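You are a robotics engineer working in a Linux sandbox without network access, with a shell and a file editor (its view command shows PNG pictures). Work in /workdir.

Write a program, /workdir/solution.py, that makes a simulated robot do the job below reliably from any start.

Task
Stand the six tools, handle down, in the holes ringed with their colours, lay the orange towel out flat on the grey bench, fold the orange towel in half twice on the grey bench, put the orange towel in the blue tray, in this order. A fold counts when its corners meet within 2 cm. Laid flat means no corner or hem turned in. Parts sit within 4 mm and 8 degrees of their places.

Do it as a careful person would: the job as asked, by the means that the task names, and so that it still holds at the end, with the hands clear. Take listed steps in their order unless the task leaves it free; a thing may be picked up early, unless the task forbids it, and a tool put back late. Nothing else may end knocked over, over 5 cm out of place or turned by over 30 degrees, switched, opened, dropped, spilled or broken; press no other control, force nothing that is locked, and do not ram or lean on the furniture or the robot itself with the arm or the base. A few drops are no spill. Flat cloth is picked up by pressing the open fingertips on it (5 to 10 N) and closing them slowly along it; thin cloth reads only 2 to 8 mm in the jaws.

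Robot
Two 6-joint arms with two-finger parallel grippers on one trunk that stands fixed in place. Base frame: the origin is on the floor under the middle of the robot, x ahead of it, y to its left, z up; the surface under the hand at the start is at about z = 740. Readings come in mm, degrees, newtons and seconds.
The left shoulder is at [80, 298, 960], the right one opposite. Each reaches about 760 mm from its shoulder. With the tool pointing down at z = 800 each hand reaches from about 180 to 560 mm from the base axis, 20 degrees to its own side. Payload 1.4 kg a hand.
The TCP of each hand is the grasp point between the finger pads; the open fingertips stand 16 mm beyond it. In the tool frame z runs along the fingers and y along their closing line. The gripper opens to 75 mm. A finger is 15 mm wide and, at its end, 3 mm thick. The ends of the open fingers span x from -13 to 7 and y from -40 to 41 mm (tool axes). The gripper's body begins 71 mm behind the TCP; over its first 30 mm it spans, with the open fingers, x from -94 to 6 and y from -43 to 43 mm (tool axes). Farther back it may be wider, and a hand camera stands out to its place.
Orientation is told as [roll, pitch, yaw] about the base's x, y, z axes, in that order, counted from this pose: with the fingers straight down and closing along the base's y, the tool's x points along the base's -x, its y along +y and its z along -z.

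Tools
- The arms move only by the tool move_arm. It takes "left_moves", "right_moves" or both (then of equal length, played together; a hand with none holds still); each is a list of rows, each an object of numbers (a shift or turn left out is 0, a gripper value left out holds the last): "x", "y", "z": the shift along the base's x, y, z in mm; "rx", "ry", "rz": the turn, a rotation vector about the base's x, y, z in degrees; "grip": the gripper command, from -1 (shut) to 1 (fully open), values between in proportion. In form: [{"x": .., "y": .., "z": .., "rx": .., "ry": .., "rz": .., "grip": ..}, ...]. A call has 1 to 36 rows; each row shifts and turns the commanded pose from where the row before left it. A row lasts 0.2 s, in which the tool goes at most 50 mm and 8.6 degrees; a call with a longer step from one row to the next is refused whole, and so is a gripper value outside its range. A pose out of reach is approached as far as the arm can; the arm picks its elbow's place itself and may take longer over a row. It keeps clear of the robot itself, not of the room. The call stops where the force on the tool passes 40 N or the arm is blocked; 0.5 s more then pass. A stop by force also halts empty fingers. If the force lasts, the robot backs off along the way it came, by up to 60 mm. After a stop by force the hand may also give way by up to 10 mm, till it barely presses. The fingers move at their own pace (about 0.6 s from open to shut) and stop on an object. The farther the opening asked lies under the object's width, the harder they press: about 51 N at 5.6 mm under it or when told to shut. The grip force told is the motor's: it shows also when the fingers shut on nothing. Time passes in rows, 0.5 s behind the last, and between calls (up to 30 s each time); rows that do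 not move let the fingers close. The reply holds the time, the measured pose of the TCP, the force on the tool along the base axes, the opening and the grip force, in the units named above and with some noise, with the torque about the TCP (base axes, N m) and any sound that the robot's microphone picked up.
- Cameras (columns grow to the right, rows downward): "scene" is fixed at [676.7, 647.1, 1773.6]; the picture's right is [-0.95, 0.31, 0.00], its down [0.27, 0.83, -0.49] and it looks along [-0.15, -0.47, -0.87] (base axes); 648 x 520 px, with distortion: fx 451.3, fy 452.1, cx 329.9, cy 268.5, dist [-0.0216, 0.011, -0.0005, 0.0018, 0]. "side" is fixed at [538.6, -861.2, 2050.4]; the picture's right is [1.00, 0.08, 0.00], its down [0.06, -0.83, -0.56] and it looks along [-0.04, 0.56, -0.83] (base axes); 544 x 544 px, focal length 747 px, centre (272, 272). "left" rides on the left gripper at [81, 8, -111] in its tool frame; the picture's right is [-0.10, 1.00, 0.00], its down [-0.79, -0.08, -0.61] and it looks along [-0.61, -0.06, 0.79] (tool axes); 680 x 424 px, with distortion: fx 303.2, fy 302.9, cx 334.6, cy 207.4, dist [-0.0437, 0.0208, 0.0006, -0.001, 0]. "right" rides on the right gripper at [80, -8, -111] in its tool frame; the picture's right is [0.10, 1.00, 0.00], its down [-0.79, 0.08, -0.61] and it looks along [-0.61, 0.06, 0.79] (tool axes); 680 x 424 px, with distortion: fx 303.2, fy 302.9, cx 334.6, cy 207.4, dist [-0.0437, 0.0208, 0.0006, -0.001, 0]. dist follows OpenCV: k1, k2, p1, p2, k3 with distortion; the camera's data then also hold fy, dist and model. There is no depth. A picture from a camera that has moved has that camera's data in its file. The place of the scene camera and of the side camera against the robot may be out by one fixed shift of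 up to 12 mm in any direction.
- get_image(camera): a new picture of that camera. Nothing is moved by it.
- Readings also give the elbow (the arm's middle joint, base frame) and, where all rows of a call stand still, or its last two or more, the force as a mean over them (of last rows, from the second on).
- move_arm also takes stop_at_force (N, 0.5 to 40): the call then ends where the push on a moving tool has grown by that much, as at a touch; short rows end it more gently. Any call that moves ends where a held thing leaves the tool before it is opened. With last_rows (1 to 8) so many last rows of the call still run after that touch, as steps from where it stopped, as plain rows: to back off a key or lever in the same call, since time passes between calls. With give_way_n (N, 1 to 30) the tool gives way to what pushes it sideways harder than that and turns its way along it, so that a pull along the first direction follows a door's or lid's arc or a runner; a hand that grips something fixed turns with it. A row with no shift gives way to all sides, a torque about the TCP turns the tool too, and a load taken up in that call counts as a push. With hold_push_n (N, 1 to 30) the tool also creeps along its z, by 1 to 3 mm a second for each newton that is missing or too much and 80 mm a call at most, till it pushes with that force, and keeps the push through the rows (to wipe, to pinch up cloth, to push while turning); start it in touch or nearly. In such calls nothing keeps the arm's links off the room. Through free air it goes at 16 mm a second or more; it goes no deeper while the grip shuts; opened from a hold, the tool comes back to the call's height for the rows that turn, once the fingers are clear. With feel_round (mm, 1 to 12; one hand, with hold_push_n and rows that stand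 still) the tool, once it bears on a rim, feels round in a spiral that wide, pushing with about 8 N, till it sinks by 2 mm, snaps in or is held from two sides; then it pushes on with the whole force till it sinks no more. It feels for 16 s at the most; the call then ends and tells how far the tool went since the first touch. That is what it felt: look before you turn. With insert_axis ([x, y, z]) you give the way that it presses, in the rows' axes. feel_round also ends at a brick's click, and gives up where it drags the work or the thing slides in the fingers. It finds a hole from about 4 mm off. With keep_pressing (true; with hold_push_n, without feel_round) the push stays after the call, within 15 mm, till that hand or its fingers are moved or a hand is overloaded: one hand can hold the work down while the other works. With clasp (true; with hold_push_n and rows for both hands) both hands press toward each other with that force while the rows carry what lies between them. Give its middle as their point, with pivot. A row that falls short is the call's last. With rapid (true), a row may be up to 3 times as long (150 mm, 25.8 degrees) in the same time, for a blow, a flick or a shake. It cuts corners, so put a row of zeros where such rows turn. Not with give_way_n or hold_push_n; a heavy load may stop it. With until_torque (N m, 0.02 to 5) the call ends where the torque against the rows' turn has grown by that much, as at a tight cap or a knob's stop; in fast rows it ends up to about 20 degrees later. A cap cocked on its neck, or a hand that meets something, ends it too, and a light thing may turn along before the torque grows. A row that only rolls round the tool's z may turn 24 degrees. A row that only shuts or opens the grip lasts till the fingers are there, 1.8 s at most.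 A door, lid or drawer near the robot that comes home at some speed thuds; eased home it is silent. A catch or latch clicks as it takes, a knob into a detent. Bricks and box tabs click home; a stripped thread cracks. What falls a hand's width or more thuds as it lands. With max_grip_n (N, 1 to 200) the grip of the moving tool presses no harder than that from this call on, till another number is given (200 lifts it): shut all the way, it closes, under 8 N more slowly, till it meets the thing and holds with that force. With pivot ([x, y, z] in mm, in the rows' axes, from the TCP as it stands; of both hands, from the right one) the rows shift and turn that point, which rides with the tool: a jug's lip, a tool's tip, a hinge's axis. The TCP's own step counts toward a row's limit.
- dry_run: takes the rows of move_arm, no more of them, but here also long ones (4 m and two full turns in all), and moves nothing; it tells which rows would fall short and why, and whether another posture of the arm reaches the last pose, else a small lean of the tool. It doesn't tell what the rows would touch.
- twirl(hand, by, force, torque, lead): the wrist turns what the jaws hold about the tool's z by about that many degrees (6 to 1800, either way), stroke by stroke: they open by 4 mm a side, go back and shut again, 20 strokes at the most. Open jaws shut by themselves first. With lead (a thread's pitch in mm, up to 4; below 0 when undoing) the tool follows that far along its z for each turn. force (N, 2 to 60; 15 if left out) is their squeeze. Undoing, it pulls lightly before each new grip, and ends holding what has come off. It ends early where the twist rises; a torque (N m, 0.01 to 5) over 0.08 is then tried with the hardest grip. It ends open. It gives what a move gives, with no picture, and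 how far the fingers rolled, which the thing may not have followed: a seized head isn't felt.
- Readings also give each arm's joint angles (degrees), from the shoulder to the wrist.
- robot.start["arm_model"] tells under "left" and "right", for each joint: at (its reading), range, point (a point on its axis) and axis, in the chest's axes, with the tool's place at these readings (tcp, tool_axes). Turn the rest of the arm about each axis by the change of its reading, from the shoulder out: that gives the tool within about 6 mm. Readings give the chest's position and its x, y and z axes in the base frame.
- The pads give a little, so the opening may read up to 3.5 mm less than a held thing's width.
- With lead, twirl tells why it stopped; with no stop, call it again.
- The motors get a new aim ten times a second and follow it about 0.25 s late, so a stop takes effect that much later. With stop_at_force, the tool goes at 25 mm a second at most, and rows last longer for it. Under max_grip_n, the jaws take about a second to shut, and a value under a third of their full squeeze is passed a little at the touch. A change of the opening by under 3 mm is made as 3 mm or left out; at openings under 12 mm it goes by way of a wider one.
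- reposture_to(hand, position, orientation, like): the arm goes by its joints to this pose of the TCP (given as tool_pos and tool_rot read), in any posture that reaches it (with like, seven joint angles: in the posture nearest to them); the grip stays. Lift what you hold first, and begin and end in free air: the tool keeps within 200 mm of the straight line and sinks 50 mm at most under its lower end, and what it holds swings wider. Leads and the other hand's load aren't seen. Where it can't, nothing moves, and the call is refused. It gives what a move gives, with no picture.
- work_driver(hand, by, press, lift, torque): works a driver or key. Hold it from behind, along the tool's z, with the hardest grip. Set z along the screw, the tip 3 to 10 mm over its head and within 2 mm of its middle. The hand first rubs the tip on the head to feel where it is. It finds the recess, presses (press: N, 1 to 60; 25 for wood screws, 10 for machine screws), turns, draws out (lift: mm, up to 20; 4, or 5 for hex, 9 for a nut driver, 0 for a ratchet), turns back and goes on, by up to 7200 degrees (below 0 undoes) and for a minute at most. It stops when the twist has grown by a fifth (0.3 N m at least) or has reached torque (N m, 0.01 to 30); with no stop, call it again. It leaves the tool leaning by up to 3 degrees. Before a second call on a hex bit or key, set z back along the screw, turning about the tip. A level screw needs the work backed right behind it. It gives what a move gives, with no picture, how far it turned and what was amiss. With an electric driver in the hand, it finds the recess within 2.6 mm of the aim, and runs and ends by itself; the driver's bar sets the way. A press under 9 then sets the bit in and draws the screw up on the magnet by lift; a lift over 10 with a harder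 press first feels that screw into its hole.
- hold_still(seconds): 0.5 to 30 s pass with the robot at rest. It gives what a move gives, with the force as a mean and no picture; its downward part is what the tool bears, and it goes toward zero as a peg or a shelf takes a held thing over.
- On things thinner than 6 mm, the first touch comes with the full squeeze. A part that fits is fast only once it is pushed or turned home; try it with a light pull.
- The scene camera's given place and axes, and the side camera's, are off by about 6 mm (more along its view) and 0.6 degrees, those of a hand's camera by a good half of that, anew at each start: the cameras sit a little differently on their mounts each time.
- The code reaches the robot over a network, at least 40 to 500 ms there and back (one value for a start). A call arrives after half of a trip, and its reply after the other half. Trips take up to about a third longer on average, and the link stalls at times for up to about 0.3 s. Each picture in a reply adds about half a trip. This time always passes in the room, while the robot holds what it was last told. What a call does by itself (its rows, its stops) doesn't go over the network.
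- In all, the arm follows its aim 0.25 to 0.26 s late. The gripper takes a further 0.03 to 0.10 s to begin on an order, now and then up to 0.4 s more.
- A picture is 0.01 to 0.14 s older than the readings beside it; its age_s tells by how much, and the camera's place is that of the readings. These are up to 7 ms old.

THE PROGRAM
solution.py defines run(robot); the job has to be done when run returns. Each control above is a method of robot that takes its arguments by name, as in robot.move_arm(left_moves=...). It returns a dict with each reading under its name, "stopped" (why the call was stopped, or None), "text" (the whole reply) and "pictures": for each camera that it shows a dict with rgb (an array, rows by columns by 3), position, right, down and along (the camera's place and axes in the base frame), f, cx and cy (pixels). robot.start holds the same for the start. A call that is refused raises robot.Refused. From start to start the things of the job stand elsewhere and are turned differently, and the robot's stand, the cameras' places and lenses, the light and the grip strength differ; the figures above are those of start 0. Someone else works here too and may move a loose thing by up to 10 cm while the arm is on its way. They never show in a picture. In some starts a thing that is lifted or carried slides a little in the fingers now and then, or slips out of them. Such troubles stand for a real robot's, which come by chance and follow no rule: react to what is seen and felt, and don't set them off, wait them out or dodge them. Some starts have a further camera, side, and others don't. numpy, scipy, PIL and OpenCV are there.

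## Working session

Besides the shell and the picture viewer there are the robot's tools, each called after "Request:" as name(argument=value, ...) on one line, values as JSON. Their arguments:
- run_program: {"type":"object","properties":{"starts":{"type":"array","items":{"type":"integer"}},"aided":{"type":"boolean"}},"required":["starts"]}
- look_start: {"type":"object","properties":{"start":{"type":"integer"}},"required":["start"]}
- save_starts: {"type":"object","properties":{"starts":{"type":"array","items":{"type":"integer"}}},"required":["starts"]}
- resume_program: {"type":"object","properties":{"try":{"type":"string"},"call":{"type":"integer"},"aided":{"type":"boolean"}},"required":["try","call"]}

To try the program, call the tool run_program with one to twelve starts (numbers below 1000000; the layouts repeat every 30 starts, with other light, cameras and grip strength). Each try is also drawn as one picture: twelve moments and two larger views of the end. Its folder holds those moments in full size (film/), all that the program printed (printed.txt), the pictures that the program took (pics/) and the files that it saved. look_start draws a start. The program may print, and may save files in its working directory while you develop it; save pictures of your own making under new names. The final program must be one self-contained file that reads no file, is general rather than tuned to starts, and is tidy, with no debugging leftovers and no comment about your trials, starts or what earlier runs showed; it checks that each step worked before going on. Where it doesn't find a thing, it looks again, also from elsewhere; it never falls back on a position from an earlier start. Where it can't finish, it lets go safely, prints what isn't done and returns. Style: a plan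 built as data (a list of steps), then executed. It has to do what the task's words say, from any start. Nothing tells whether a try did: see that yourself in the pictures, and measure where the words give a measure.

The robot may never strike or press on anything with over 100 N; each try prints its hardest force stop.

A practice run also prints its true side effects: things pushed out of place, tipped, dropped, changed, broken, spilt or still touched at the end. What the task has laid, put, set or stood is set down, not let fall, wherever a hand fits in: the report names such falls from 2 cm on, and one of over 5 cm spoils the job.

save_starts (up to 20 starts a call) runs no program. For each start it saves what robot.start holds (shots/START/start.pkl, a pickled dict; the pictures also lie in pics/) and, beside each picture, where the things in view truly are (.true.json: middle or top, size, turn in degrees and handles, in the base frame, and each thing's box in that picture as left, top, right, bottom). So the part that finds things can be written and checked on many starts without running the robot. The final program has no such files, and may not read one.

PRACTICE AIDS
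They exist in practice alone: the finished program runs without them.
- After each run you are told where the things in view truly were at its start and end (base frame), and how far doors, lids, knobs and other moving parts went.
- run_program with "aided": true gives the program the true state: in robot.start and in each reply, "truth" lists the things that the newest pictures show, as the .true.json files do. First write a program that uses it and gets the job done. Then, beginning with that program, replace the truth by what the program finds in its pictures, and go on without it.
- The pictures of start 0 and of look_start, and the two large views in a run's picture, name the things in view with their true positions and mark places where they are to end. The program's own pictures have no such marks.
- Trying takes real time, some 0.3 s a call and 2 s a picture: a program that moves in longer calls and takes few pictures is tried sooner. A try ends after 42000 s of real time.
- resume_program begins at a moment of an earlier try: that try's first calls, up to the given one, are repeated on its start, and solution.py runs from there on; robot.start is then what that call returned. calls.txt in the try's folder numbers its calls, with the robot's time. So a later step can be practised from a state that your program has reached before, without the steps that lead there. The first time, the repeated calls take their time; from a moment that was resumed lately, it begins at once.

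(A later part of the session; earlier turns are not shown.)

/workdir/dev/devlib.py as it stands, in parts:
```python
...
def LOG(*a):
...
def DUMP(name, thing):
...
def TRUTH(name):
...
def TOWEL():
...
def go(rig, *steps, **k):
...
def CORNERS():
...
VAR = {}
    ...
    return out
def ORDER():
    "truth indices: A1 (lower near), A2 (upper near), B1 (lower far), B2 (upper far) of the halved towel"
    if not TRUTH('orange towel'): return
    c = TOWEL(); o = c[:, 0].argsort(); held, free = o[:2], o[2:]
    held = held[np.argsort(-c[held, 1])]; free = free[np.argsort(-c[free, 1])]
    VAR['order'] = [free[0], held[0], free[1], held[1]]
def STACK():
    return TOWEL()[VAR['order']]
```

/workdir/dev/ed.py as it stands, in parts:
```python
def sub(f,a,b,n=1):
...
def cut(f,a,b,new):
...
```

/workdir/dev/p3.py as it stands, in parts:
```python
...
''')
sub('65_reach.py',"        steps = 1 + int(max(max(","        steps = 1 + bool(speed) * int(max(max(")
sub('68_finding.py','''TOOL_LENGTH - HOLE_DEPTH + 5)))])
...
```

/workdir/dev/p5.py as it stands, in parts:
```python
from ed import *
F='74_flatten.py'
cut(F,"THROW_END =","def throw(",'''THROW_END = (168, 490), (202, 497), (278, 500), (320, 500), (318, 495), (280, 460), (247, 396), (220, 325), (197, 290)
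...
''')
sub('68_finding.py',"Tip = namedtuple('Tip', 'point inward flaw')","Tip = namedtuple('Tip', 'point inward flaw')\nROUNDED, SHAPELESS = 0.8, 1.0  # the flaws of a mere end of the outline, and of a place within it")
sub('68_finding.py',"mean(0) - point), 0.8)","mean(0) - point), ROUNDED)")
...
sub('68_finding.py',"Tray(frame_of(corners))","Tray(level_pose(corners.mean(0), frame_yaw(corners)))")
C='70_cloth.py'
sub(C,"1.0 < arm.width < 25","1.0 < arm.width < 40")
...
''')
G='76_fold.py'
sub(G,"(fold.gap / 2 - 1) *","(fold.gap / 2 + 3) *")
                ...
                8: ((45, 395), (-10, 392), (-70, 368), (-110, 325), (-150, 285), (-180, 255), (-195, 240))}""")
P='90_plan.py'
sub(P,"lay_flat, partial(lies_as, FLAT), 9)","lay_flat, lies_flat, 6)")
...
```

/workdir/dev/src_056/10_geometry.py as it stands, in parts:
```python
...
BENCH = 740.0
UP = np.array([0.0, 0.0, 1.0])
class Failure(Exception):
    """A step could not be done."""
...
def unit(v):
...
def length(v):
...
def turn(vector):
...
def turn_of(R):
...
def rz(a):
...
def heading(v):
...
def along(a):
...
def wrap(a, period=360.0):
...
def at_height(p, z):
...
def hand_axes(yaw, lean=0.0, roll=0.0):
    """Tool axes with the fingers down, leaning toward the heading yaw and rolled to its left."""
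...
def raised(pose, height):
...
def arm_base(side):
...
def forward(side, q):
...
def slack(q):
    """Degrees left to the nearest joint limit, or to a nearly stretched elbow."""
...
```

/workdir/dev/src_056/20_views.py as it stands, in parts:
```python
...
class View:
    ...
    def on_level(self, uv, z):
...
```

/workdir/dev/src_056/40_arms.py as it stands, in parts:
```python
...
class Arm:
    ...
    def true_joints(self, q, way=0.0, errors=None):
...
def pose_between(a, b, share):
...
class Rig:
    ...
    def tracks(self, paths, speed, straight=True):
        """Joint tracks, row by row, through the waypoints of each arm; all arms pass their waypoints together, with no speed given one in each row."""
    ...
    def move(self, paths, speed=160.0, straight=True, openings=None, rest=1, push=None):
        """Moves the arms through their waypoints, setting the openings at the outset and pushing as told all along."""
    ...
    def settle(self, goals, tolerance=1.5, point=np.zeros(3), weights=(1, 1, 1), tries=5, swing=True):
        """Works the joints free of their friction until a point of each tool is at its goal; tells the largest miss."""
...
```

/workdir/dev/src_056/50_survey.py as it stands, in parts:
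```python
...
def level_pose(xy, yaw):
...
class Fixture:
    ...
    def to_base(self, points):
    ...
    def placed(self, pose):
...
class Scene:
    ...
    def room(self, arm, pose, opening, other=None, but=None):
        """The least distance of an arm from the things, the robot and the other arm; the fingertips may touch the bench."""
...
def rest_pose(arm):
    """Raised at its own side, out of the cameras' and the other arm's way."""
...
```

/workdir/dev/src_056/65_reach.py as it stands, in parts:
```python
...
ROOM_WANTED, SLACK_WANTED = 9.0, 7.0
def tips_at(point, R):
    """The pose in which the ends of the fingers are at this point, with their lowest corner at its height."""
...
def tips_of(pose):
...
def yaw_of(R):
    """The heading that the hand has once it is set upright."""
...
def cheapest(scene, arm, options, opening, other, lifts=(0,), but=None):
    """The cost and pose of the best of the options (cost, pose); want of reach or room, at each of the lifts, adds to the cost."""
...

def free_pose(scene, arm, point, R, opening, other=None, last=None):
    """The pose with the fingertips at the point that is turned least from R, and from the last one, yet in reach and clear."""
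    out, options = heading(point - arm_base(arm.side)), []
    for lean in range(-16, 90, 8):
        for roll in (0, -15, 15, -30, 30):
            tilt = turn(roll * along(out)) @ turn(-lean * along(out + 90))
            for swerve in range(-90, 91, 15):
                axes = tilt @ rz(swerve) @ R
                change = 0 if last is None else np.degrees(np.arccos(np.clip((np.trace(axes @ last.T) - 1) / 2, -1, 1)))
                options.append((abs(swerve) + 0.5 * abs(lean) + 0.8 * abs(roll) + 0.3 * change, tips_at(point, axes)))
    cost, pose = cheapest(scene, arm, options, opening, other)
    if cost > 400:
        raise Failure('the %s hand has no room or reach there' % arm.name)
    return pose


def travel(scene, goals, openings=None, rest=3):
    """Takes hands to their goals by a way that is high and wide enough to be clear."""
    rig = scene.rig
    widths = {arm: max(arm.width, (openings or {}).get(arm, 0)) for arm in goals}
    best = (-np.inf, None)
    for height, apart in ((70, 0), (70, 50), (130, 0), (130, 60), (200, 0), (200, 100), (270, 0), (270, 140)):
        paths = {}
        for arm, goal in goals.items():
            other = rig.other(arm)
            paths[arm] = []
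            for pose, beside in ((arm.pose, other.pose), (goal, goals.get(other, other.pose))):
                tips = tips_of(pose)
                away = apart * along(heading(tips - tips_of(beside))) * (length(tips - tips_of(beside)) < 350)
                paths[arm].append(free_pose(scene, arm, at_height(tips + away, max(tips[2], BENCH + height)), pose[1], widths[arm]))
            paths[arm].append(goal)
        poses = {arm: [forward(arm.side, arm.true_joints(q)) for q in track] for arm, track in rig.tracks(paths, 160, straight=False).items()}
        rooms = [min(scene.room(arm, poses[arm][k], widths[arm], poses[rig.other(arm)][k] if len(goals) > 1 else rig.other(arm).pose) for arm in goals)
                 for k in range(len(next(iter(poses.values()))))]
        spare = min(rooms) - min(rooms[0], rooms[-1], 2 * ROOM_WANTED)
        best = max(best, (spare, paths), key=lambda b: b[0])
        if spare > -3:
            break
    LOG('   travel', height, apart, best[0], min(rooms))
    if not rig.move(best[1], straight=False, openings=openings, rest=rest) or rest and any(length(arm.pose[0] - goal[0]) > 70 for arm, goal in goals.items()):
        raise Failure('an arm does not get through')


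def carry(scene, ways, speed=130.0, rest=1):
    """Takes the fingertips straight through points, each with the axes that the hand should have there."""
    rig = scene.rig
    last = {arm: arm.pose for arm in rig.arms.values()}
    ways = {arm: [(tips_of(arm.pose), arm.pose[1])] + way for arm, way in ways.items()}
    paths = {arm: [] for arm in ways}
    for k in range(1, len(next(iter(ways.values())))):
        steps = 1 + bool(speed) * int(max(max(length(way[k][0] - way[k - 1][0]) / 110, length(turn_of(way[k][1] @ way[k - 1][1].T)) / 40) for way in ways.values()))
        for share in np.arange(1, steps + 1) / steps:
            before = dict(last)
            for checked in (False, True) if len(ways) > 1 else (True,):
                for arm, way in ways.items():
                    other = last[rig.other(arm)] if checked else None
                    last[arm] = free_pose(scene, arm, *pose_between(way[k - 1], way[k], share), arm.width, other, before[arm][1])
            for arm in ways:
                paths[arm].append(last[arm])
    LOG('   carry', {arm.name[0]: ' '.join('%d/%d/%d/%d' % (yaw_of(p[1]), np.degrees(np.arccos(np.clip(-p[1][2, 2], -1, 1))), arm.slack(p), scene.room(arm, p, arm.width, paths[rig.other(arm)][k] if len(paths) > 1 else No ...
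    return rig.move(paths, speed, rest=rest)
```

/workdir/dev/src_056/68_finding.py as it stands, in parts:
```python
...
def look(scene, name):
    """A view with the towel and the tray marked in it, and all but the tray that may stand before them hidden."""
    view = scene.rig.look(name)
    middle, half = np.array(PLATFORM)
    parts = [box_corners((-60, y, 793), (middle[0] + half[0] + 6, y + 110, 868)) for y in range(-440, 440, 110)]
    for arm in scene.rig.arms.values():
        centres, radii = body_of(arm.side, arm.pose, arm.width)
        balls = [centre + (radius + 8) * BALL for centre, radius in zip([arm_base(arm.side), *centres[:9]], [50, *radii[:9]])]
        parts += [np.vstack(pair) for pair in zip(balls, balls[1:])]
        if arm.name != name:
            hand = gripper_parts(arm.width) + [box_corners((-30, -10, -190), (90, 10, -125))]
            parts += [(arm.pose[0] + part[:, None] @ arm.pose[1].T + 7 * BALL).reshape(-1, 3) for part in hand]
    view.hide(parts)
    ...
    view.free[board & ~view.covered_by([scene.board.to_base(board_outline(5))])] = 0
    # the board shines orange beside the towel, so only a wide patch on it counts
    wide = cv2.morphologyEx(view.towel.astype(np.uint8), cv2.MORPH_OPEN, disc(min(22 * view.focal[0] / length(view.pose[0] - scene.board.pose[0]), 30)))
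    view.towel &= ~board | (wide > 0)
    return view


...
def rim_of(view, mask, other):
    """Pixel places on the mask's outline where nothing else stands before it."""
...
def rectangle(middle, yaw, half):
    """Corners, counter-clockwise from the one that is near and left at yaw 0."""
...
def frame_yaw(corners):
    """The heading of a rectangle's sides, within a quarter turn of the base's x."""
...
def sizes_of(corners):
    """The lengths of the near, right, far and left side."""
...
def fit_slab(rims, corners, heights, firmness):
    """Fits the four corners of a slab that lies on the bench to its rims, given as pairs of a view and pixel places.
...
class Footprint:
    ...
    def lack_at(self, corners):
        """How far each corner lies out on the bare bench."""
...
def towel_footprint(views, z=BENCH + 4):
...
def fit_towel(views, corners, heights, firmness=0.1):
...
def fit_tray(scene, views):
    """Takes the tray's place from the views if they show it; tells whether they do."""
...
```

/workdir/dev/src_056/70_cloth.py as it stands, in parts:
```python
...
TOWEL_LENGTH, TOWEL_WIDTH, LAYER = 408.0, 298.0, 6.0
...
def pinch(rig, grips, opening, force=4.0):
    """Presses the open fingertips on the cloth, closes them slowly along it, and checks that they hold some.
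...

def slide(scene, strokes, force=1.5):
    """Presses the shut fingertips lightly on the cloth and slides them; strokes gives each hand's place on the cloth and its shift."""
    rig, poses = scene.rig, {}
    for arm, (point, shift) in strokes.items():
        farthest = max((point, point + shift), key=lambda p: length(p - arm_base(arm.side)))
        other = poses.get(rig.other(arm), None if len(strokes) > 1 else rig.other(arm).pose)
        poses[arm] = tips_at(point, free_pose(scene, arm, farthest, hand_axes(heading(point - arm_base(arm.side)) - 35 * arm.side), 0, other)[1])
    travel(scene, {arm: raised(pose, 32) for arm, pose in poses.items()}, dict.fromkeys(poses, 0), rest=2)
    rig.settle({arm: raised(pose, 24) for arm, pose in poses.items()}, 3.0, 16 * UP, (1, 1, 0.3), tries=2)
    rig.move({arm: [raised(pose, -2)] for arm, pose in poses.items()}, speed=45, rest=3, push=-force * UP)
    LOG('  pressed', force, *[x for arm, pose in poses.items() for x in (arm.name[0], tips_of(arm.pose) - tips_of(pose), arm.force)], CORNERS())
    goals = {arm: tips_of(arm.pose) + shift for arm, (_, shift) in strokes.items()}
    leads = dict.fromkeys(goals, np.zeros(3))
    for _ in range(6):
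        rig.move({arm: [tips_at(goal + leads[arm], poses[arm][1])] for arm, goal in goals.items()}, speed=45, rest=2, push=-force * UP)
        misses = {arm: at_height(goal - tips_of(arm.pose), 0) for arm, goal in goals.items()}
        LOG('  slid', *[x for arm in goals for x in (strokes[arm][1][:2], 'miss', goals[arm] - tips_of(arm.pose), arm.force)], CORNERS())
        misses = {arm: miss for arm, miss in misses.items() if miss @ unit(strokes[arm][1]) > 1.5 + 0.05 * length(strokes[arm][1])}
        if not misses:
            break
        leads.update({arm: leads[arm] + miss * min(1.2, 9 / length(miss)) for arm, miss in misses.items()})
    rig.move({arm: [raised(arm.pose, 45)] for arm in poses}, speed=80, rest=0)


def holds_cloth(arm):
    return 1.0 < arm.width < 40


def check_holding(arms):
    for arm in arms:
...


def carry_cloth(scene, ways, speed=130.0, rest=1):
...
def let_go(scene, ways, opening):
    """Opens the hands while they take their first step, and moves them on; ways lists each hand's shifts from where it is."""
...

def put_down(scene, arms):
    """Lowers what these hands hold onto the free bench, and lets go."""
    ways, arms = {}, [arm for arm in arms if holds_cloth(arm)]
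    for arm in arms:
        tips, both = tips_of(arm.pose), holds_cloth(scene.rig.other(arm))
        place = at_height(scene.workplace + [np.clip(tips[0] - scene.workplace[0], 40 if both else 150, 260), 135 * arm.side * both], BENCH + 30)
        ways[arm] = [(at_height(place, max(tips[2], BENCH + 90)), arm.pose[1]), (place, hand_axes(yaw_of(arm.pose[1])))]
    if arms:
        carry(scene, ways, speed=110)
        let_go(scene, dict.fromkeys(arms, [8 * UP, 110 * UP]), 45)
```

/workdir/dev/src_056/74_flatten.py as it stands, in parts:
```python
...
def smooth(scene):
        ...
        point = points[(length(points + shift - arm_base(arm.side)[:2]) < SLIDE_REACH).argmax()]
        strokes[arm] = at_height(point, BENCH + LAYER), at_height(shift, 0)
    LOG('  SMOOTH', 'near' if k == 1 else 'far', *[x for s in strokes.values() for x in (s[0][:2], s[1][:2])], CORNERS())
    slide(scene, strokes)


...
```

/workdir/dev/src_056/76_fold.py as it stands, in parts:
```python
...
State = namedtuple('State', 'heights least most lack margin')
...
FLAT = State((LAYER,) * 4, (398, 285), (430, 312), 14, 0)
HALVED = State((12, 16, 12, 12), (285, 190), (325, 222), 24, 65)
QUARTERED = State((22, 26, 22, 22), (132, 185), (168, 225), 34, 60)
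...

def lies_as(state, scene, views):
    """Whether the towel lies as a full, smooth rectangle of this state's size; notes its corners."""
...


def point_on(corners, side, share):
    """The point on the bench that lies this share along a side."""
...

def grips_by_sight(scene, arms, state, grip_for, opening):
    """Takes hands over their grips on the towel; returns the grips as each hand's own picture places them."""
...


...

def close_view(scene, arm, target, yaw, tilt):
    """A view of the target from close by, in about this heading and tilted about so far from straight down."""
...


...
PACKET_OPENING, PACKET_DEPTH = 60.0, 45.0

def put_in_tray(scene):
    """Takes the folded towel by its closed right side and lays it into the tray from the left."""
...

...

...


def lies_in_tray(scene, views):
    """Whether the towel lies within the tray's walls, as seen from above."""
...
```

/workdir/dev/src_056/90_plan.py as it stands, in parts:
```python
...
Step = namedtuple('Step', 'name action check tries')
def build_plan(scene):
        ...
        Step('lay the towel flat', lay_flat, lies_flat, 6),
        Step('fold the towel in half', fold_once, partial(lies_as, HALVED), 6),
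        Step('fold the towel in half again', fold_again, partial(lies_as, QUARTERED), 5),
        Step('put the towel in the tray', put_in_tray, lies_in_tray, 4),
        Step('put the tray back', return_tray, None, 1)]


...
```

View /workdir/dev/m.png

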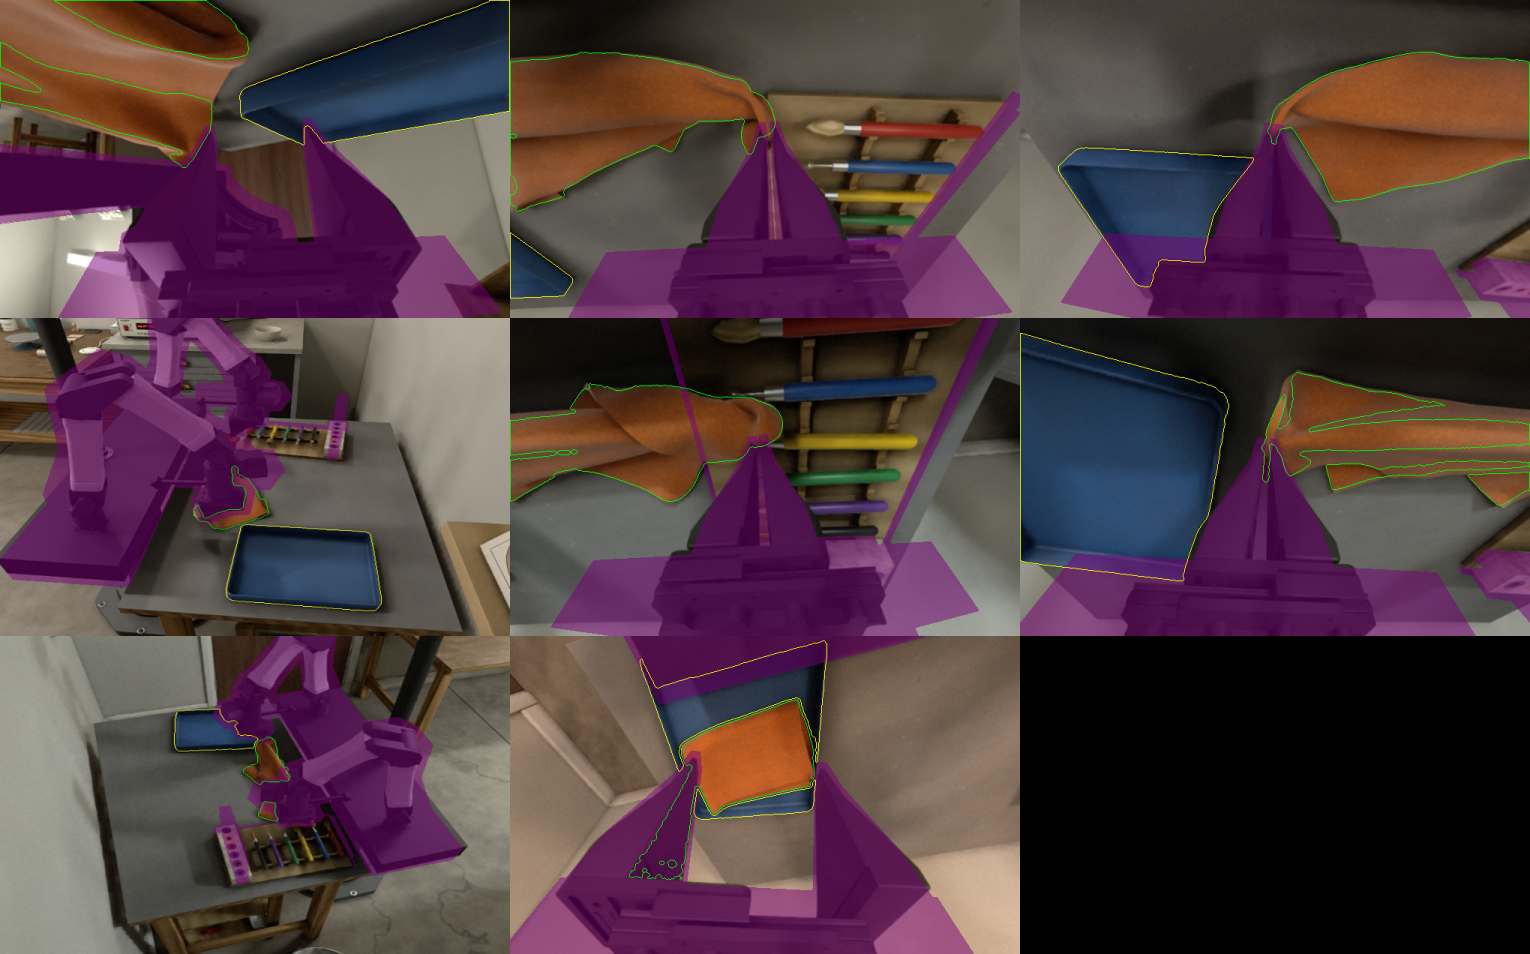

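```bash
cd /workdir/dev; cat > /tmp/e.py <<'E'
from ed import *
# --- reach
cut('65_reach.py','def travel(scene','    LOG(\'   carry\'','''def find_way(scene, goals, openings):
    """The room to spare and the waypoints of a way that is high and wide enough to be clear."""
    rig = scene.rig
    widths = {arm: max(arm.width, openings.get(arm, 0)) for arm in goals}
    best = (-np.inf, None)
    for height, apart in ((70, 0), (70, 50), (130, 0), (130, 60), (200, 0), (200, 100), (270, 0), (270, 140)):
        paths = {arm: [] for arm in goals}
        for arm, goal in goals.items():
            other = rig.other(arm)
            for pose, beside in ((arm.pose, other.pose), (goal, goals.get(other, other.pose))):
                tips = tips_of(pose)
                away = apart * along(heading(tips - tips_of(beside))) * (length(tips - tips_of(beside)) < 350)
                paths[arm].append(nearest_pose(scene, arm, at_height(tips + away, max(tips[2], BENCH + height)), pose[1], widths[arm])[1])
            paths[arm].append(goal)
        poses = {arm: [forward(arm.side, arm.true_joints(q)) for q in track] for arm, track in rig.tracks(paths, 160, straight=False).items()}
        rooms = [min(scene.room(arm, poses[arm][k], widths[arm], poses[rig.other(arm)][k] if len(goals) > 1 else rig.other(arm).pose) for arm in goals)
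                 for k in range(len(next(iter(poses.values()))))]
        best = max(best, (min(rooms) - min(rooms[0], rooms[-1], 2 * ROOM_WANTED), paths), key=lambda b: b[0])
        if best[0] > -3:
            break
    LOG('   travel', height, apart, best[0], min(rooms))
    return best


def travel(scene, goals, openings=None, rest=3):
    """Takes hands to their goals; if there is no clear way, empty hands first go to their rest, one after the other."""
    rig, openings = scene.rig, openings or {}
    spare, paths = find_way(scene, goals, openings)
    idle = [arm for arm in rig.arms.values() if not holds_cloth(arm)]
    while spare < -12 and idle:
        ways = {arm: find_way(scene, {arm: rest_pose(arm)}, {}) for arm in idle}
        arm = max(idle, key=lambda arm: ways[arm][0])
        idle.remove(arm)
        rig.move(ways[arm][1], straight=False, rest=2)
        spare, paths = find_way(scene, goals, openings)
    if spare < -25:
        raise Failure('there is no clear way for the arms')
    if not rig.move(paths, straight=False, openings=openings, rest=rest) or rest and any(length(arm.pose[0] - goal[0]) > 70 for arm, goal in goals.items()):
        raise Failure('an arm does not get through')


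def free_poses(scene, places, last):
    """Free poses for hands that are to be at their places at the same time; last gives both hands' poses before."""
    poses = dict(last)
    for checked in (False, True) if len(places) > 1 else (True,):
        for arm, place in places.items():
            poses[arm] = free_pose(scene, arm, *place, arm.width, poses[scene.rig.other(arm)] if checked else None, last[arm][1])
    return poses


def carry(scene, ways, speed=130.0, rest=1):
    """Takes the fingertips straight through points, each with the axes that the hand should have there."""
    rig = scene.rig
    last = {arm: arm.pose for arm in rig.arms.values()}
    ways = {arm: [(tips_of(arm.pose), arm.pose[1])] + way for arm, way in ways.items()}
    paths = {arm: [] for arm in ways}
    for k in range(1, len(next(iter(ways.values())))):
        steps = 1 + bool(speed) * int(max(max(length(way[k][0] - way[k - 1][0]) / 110, length(turn_of(way[k][1] @ way[k - 1][1].T)) / 40) for way in ways.values()))
        for share in np.arange(1, steps + 1) / steps:
            last = free_poses(scene, {arm: pose_between(way[k - 1], way[k], share) for arm, way in ways.items()}, last)
            for arm in ways:
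                paths[arm].append(last[arm])
''')
sub('65_reach.py','''def free_pose(scene, arm, point, R, opening, other=None, last=None):
    """The pose with''','''def nearest_pose(scene, arm, point, R, opening, other=None, last=None):
    """The cost and pose with''')
sub('65_reach.py','''    cost, pose = cheapest(scene, arm, options, opening, other)
    if cost > 400:
        raise Failure('the %s hand has no room or reach there' % arm.name)
    return pose
''','''    return cheapest(scene, arm, options, opening, other)


def free_pose(scene, arm, *wish):
    cost, pose = nearest_pose(scene, arm, *wish)
    if cost > 400:
        raise Failure('the %s hand has no room or reach there' % arm.name)
    return pose


def holds_cloth(arm):
    return 1.0 < arm.width < 22
''')
# --- finding
sub('68_finding.py','''    view = scene.rig.look(name)
    middle, half''','''    view = scene.rig.look(name)
    beside_fingers = view.free > 0
    middle, half''')
sub('68_finding.py','''    # the board shines orange beside the towel, so only a wide patch on it counts''','''    # the fingers and the board shine orange beside the towel, so only a wide patch on the board counts''')
sub('68_finding.py','view.towel &= ~board | (wide > 0)','view.towel &= beside_fingers & (~board | (wide > 0))')
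# --- cloth
cut('70_cloth.py','def slide(scene','def check_holding','''def slide(scene, strokes, force=1.5):
    """Presses the shut fingertips lightly on the cloth and slides them; strokes lists each hand's points, with the axes that it should have there."""
    rig, stages = scene.rig, []
    poses = {arm: tips_at(*strokes[arm][0]) if arm in strokes else arm.pose for arm in rig.arms.values()}
    for places in zip(*strokes.values()):
        poses = free_poses(scene, dict(zip(strokes, places)), poses)
        stages.append({arm: poses[arm] for arm in strokes})
    LOG('   stages', {arm.name[0]: ' '.join('%d/%d/%d/%d' % (yaw_of(p[1]), np.degrees(np.arccos(np.clip(-p[1][2, 2], -1, 1))), arm.slack(p), scene.room(arm, p, 0, s.get(rig.other(arm)))) for s in stages for p in [s[arm]]) for arm in strokes})
    first, last = stages[0], stages[-1]
    travel(scene, {arm: raised(pose, 32) for arm, pose in first.items()}, dict.fromkeys(first, 0), rest=2)
    rig.settle({arm: raised(pose, 24) for arm, pose in first.items()}, 3.0, 16 * UP, (1, 1, 0.3), tries=2)
    rig.move({arm: [raised(pose, -2)] for arm, pose in first.items()}, speed=45, rest=3, push=-force * UP)
    LOG('  pressed', force, *[x for arm, pose in first.items() for x in (arm.name[0], tips_of(arm.pose) - tips_of(pose), arm.force)], CORNERS())
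    offsets = {arm: tips_of(arm.pose) - tips_of(pose) for arm, pose in first.items()}
    leads = dict.fromkeys(first, np.zeros(3))
    for stage in stages[1:] + [last] * 5:
        rig.move({arm: [(p + offsets[arm] + leads[arm], R)] for arm, (p, R) in stage.items()}, speed=45, rest=2, push=-force * UP)
        misses = {arm: at_height(tips_of(pose) + offsets[arm] - tips_of(arm.pose), 0) for arm, pose in stage.items()}
        LOG('  slid', *[x for arm in stage for x in (arm.name[0], 'miss', tips_of(stage[arm]) + offsets[arm] - tips_of(arm.pose), arm.force)], CORNERS())
        if stage is last:
            misses = {arm: miss for arm, miss in misses.items() if miss @ unit(strokes[arm][-1][0] - strokes[arm][-2][0]) > 3}
        if not misses:
            break
        leads.update({arm: leads[arm] + miss * min(1.2 if stage is last else 0.7, 9 / length(miss)) for arm, miss in misses.items()})
    rig.move({arm: [raised(arm.pose, 45)] for arm in first}, speed=80, rest=0)


''')
cut('70_cloth.py','def put_down(',None,'''def put_down(scene, arms):
    """Lowers what these hands hold onto the free bench, or failing that where they are, and lets go."""
    rig, arms = scene.rig, [arm for arm in arms if holds_cloth(arm)]
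    if not arms:
        return
    both = all(map(holds_cloth, rig.arms.values()))
    ways = {}
    for arm in arms:
        tips = tips_of(arm.pose)
        place = at_height(scene.workplace + [np.clip(tips[0] - scene.workplace[0], 40 if both else 150, 260), 135 * arm.side * both], BENCH + 30)
        ways[arm] = [(at_height(place, max(tips[2], BENCH + 90)), arm.pose[1]), (place, hand_axes(yaw_of(arm.pose[1])))]
    try:
        if not both:
            travel(scene, {rig.other(arms[0]): rest_pose(rig.other(arms[0]))}, rest=0)
        carry(scene, ways, speed=110)
        let_go(scene, dict.fromkeys(arms, [8 * UP, 110 * UP]), 45)
    except Failure as failure:
        LOG('TROUBLE put down', failure)
        drops = {arm: next((drop for drop in range(5, 500, 5) if scene.room(arm, raised(arm.pose, -drop), 45) < 20), 5) - 5 for arm in arms}
        rig.move({arm: [raised(arm.pose, -drop)] for arm, drop in drops.items()}, speed=80)
        rig.grip(arms, [45] * 3)
''')
sub('74_flatten.py','''        strokes[arm] = at_height(point, BENCH + LAYER), at_height(shift, 0)
    LOG('  SMOOTH', 'near' if k == 1 else 'far', *[x for s in strokes.values() for x in (s[0][:2], s[1][:2])], CORNERS())
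''','''        ends = [at_height(p, BENCH + LAYER) for p in (point, point + shift)]
        R = free_pose(scene, arm, max(ends, key=lambda p: length(p - arm_base(arm.side))), hand_axes(heading(ends[0] - arm_base(arm.side)) - 35 * arm.side), 0)[1]
        strokes[arm] = [(p, R) for p in ends]
    LOG('  SMOOTH', 'near' if k == 1 else 'far', *[x[0][:2] for s in strokes.values() for x in s], CORNERS())
''')
# --- folds
cut('76_fold.py','HALVED = State','def lies_as(','''HALVED = State((16, 12, 12, 12), (188, 285), (225, 328), 24, 65)
TURNED = State((12, 16, 12, 12), (285, 188), (328, 225), 24, 65)
QUARTERED = State((22, 26, 22, 22), (132, 185), (172, 230), 34, 60)

HEM_OPENING, HEM_DEPTH, HEM_INSET = 54.0, 42.0, 21.0
HOVER = 60.0  # the height from which a hand looks at its corner
# A fold: the state before it, how far the hands lean, how hard they press and how far they go along with the pinch, how high they draw the hem,
# the length that is laid over, how far the hands roll and how far before the other hem they stop, and by how much they shift the upper layer to the right.
Fold = namedtuple('Fold', 'state lean force follow lift radius roll short shift')
FIRST_FOLD = Fold(FLAT, 8.0, 4.0, 0.0, 250.0, 168.0, 0.0, 38.0, 13.0)  # the second fold's thickness uses the shift up
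SECOND_FOLD = Fold(TURNED, 21.0, 8.0, 18.0, 122.0, 117.0, 15.0, 31.0, 0.0)
OWN_CORNERS = {'left': (0, 3), 'right': (1, 2)}  # the near and the far one


''')
cut('76_fold.py','def grips_by_sight(','def close_view(','''def sight_towel(scene, arm, state):
    """A view by this hand, and the towel's corners as it places them."""
    view = look(scene, arm.name)
    DUMP('hover', [view])
    corners, seen, share = fit_towel([view], scene.towel, state.heights, 0.15)
    LOG('  sight', arm.name, (corners - scene.towel).round().tolist(), seen, share)
    if share < 0.55 or seen.sum() < 150 or length(corners - scene.towel).min() > 22:
        raise Failure('the towel has moved')
    return view, corners


def sight_corner(view, state, corners, k):
    """One of the towel's corners, refitted to the rims close by it."""
    uv = rim_of(view, view.towel, view.tray)
    close = length(view.on_level(uv, BENCH + LAYER)[:, :2] - corners[k]) < 80
    fitted, seen, share = fit_slab([(view, uv[close])], corners, state.heights, 1.0)
    LOG('  corner', view.name, k, fitted[k], fitted[k] - corners[k], seen, share)
    return at_height(fitted[k] if min(seen[k], seen[k - 1]) > 20 else corners[k], BENCH)


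def check_grips(scene, grips, opening):
    for arm, pose in grips.items():
        if arm.slack(pose) < 0 or scene.room(arm, pose, opening) < 3:
            raise Failure('the %s hand cannot get at the towel' % arm.name)


def hem_axes(fold, arm, ahead, roll=0.0):
    return turn(roll * along(ahead + 90)) @ hand_axes(ahead - 90 * arm.side, fold.lean)


def take_hem(scene, fold):
    """Pinches the near hem by its corners; returns the heading across it, and how far from its side of the towel each hand has it."""
    arms, ahead = scene.rig.arms.values(), heading(scene.towel[1] - scene.towel[0]) + 90

    def grips_at(corners):
        grips = {arm: tips_at(corner + rz(ahead) @ [HEM_DEPTH - HEM_OPENING / 2, -arm.side * HEM_INSET, 0], hem_axes(fold, arm, ahead, -3)) for arm, corner in corners.items()}
        check_grips(scene, grips, HEM_OPENING)
        return grips

    grips = grips_at({arm: at_height(scene.towel[OWN_CORNERS[arm.name][0]], BENCH) for arm in arms})
    travel(scene, {arm: raised(grip, HOVER) for arm, grip in grips.items()}, dict.fromkeys(arms, HEM_OPENING), rest=4)
    corners = {arm: sight_corner(view, fold.state, seen, OWN_CORNERS[arm.name][0]) for arm in arms for view, seen in [sight_towel(scene, arm, fold.state)]}
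    if fold.state is FLAT: ORDER()
    pinch(scene.rig, {arm: (pose, fold.follow * along(ahead)) for arm, pose in grips_at(corners).items()}, HEM_OPENING, fold.force)
    LOG('  held', *[x for arm in arms for x in ((tips_of(arm.pose) - corners[arm]) @ rz(ahead), arm.width)], STACK())
    return ahead, {arm: (tips_of(arm.pose) - corners[arm]) @ along(ahead + 90) for arm in arms}


def sight_hem(scene, fold, arm, middle, ahead):
    """The last strip of what lies on the bench ahead of the hands, as this hand sees it; None if its hem does not lie clean."""
    view = look(scene, arm.name)
    DUMP('apex', [view])
    footprint, width = towel_footprint([view]), sizes_of(scene.towel)[2]
    forth, across = ((footprint.cells - middle[:2]) @ rz(ahead)[:2, :2]).T
    if (abs(across) < width / 2).sum() < 500:
        return None
    strip = rectangle(middle + (np.percentile(forth[abs(across) < width / 2], 99) - 45) * along(ahead), ahead, (45, width / 2))
    corners, seen, share = fit_towel([view], strip, fold.state.heights, 0.12)
    lack = footprint.lack_at(corners[2:])
    LOG('  apex', arm.name, arm.width, corners[2:].round().tolist(), (corners - strip)[2:].round().tolist(), seen, share, 'lack', lack, CORNERS())
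    return corners if seen[2] > 60 and lack.max() < 6 + fold.state.lack else None


def fold_over(scene, fold):
    """Lifts the near hem, which draws the far one into reach, and lays it onto that one, each hand by the sight of its own corner."""
    rig, arms = scene.rig, scene.rig.arms.values()
    ahead, insets = take_hem(scene, fold)
    held = {arm: at_height(tips_of(arm.pose), BENCH) for arm in arms}
    middle, gap = sum(held.values()) / 2, length(held[rig.left] - held[rig.right])

    def carry_hem(points, way, speed):
        carry_cloth(scene, {arm: [(point + s * along(ahead) + z * UP, hem_axes(fold, arm, ahead, roll)) for s, z, roll in way] for arm, point in points.items()}, speed, rest=4)

    def ends_for(corners):
        twist = VAR.get('twist', 0)
        ends = {arm: corner + rz(ahead) @ [twist * arm.side * fold.shift - fold.short, insets[arm] + arm.side - fold.shift, 0] for arm, corner in corners.items()}
        ends[rig.right] += max(length(ends[rig.left] - ends[rig.right]) - gap - 5, 0) * along(ahead + 90)
        return ends

    back = np.clip(scene.workplace[0] + 12 - middle[0], -70, 10)
    carry_hem({arm: point + 3 * arm.side * along(ahead + 90) for arm, point in held.items()}, [(0, 60, 0), (back, fold.lift, 0), (back, fold.radius, 0)], 110)
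    strips = [strip for arm in arms for strip in [sight_hem(scene, fold, arm, middle, ahead)] if strip is not None]
    if not strips:
        raise Failure('the far hem does not lie clean')
    strip = np.mean(strips, 0)
    ahead = heading(strip[3] - strip[2]) - 90
    carry_hem(ends_for({arm: at_height(strip[OWN_CORNERS[arm.name][1]], BENCH) for arm in arms}), [(-0.84 * fold.radius, 1.02 * fold.radius, 0), (-45, HOVER, fold.roll)], 90)
    views = [look(scene, arm.name) for arm in arms]
    DUMP('near', views)
    ends = ends_for({arm: sight_corner(view, fold.state, strip, OWN_CORNERS[arm.name][1]) for arm, view in zip(arms, views)})
    carry_hem(ends, [(0, 10 + fold.state.heights[2], fold.roll)], 60)
    LOG('  before', *[x for arm in ends for x in (tips_of(arm.pose) - ends[arm], arm.width)], STACK())
    rig.settle({arm: tips_at(end + (10 + fold.state.heights[2]) * UP, arm.pose[1]) for arm, end in ends.items()}, 2.0, 16 * UP, (1, 1, 0.3), tries=3)
    LOG('  down', *[x for arm in ends for x in (ends[arm][:2], (tips_of(arm.pose) - ends[arm]), arm.width)], 'gap', gap, length(ends[rig.left] - ends[rig.right]), STACK())
    let_go(scene, dict.fromkeys(arms, [s * along(ahead) + z * UP for s, z in ((12, 10), (35, 18), (45, 80))]), 50)


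def lies_halved(scene, views):
    return lies_as(TURNED, scene, views) or lies_as(HALVED, scene, views)


def turning_left(scene):
    """The turn and the shift that bring the halved towel lengthwise onto the workplace."""
    corners, sizes = scene.towel, sizes_of(scene.towel)
    angle = wrap(-frame_yaw(corners) + 90 * (sizes[0] > sizes[1]) - 45, 180) + 45
    return angle, scene.workplace + [TOWEL_WIDTH / 2 + 12, 0] - corners.mean(0)


def lies_turned(scene, views):
    if not lies_as(TURNED, scene, views):
        return False
    angle, shift = turning_left(scene)
    return abs(angle) < 7 and -30 < shift[0] < 20 and abs(shift[1]) < 30


def turn_towel(scene):
    """Slides the halved towel round by two fingertips until it lies lengthwise."""
    angle, shift = turning_left(scene)
    middle, yaw = at_height(scene.towel.mean(0), BENCH + 2 * LAYER), frame_yaw(scene.towel)
    start = min((yaw + 45, yaw + 135), key=lambda start: abs(start + angle / 2 - 85))
    LOG('  TURN', angle, shift, start, STACK())
    slide(scene, {arm: [(middle + s * at_height(shift, 0) + arm.side * (97 + s * abs(angle) / 30) * along(start + s * angle), hand_axes(start + s * angle - 90))
                        for s in np.linspace(0, 1, 2 + int(abs(angle) / 18))] for arm in scene.rig.arms.values()})


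''')
cut('76_fold.py','def put_in_tray(','def lies_in_tray(','''def take_packet(scene):
    """Pinches the folded towel at the middle of its second fold and lifts it until it hangs."""
    rig, arm = scene.rig, scene.rig.right

    def grip_at(corners):
        ahead = heading(corners[1] - corners[0]) + 90
        grip = tips_at(point_on(corners, 0, 0.5) + (VAR.get('depth', PACKET_DEPTH) - PACKET_OPENING / 2) * along(ahead) + 2 * UP, hand_axes(ahead + 90, 5, 3))
        check_grips(scene, {arm: grip}, PACKET_OPENING)
        return grip, VAR.get('follow', 0) * along(ahead)

    travel(scene, {arm: raised(grip_at(scene.towel)[0], 95)}, {arm: PACKET_OPENING}, rest=4)
    pinch(rig, {arm: grip_at(sight_towel(scene, arm, QUARTERED)[1])}, PACKET_OPENING, 8.0)
    tips, R = tips_of(arm.pose), arm.pose[1]
    carry_cloth(scene, {arm: [(tips + [15, 0, 60], R), (tips + [70, 0, 135], R), (tips + [90, 0, 195], R)]}, speed=100, rest=2)
    LOG('  lifted', arm.width, tips_of(arm.pose), STACK())


def lay_packet(scene, frame):
    """Lays the hanging towel down about the origin of a frame, drawing it along that frame's y."""
    arm = scene.rig.right
    R = frame[1] @ hand_axes(0, 5)
    way = (-85, 195), (-85, 145), (-45, 115), (15, 65), (50, 22), (VAR.get('end', 70), 16)
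    for part, rest in ((way[:1], 5), (way[1:], 2)):
        carry_cloth(scene, {arm: [(frame[0] + frame[1] @ [0, y, z], R) for y, z in part]}, speed=100, rest=rest)
        LOG('  in', arm.width, (tips_of(arm.pose) - frame[0]) @ frame[1], ((STACK() - frame[0]) @ frame[1]).round().tolist())
    let_go(scene, {arm: [10 * UP, 100 * UP]}, 50)


def put_in_tray(scene):
    """Takes the folded towel by its closed side and lays it into the tray."""
    rig = scene.rig
    take_packet(scene)
    carry_cloth(scene, {rig.right: [(scene.tray.to_base([0, 40, 195]), hand_axes(scene.tray.yaw, 5))]}, rest=3)
    views = [look(scene, name) for name in ['right', *rig.fixed]]
    DUMP('lifted', views)
    fit_tray(scene, views)
    x = np.clip(420 - scene.tray.pose[0][0], -15, 15)
    lay_packet(scene, scene.tray.placed(level_pose((x, 0, 0), 0))[0] * [1, 1, 0] + BENCH * UP and None or (scene.tray.to_base([x, 0, 0]), scene.tray.pose[1]))


''')
sub('76_fold.py',"lay_packet(scene, scene.tray.placed(level_pose((x, 0, 0), 0))[0] * [1, 1, 0] + BENCH * UP and None or (scene.tray.to_base([x, 0, 0]), scene.tray.pose[1]))","lay_packet(scene, (scene.tray.to_base([x, 0, 0]), scene.tray.pose[1]))")
sub('90_plan.py',"""        Step('fold the towel in half', fold_once, partial(lies_as, HALVED), 6),
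        Step('fold the towel in half again', fold_again, partial(lies_as, QUARTERED), 5),
""","""        Step('fold the towel in half', partial(fold_over, fold=FIRST_FOLD), lies_halved, 6),
        Step('turn the towel lengthwise', turn_towel, lies_turned, 14),
        Step('fold the towel in half again', partial(fold_over, fold=SECOND_FOLD), partial(lies_as, QUARTERED), 5),
""")
cut('./devlib.py','def ORDER()',None,'''def ORDER():
    "truth indices: A1 (lower, left), A2 (upper, left), B1 (lower, right), B2 (upper, right) of the halved towel"
    if not TRUTH('orange towel'): return
    c = TOWEL(); o = c[:, 0].argsort(); held, free = o[:2], o[2:]
    held = held[np.argsort(-c[held, 1])]; free = free[np.argsort(-c[free, 1])]
    VAR['order'] = [free[0], held[0], free[1], held[1]]
class _Rows(np.ndarray):
    def __str__(self): return '| ' + str(np.asarray(self).round(1).tolist()).replace(' ', '')
def STACK():
    return (TOWEL()[VAR['order']] if 'order' in VAR else np.zeros((4, 3))).view(_Rows)
''')
E
PYTHONPATH=. python3 /tmp/e.py; sed -n 1,20p src/76_fold.py
```

```text
# ---------------------------------------------------------------- folding the towel
# A state of the towel: its height at the near, right, far and left side, the bounds of its length (along x) and width,
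# how far a corner may be missing, and how far from its outline it may have creases.

State = namedtuple('State', 'heights least most lack margin')
SPREAD = State((LAYER,) * 4, (345, 270), (430, 315), 20, 200)
FLAT = State((LAYER,) * 4, (398, 285), (430, 312), 14, 0)
HALVED = State((16, 12, 12, 12), (188, 285), (225, 328), 24, 65)
TURNED = State((12, 16, 12, 12), (285, 188), (328, 225), 24, 65)
QUARTERED = State((22, 26, 22, 22), (132, 185), (172, 230), 34, 60)

HEM_OPENING, HEM_DEPTH, HEM_INSET = 54.0, 42.0, 21.0
HOVER = 60.0  # the height from which a hand looks at its corner
# A fold: the state before it, how far the hands lean, how hard they press and how far they go along with the pinch, how high they draw the hem,
# the length that is laid over, how far the hands roll and how far before the other hem they stop, and by how much they shift the upper layer to the right.
Fold = namedtuple('Fold', 'state lean force follow lift radius roll short shift')
FIRST_FOLD = Fold(FLAT, 8.0, 4.0, 0.0, 250.0, 168.0, 0.0, 38.0, 13.0)  # the second fold's thickness uses the shift up
SECOND_FOLD = Fold(TURNED, 21.0, 8.0, 18.0, 122.0, 117.0, 15.0, 31.0, 0.0)
```

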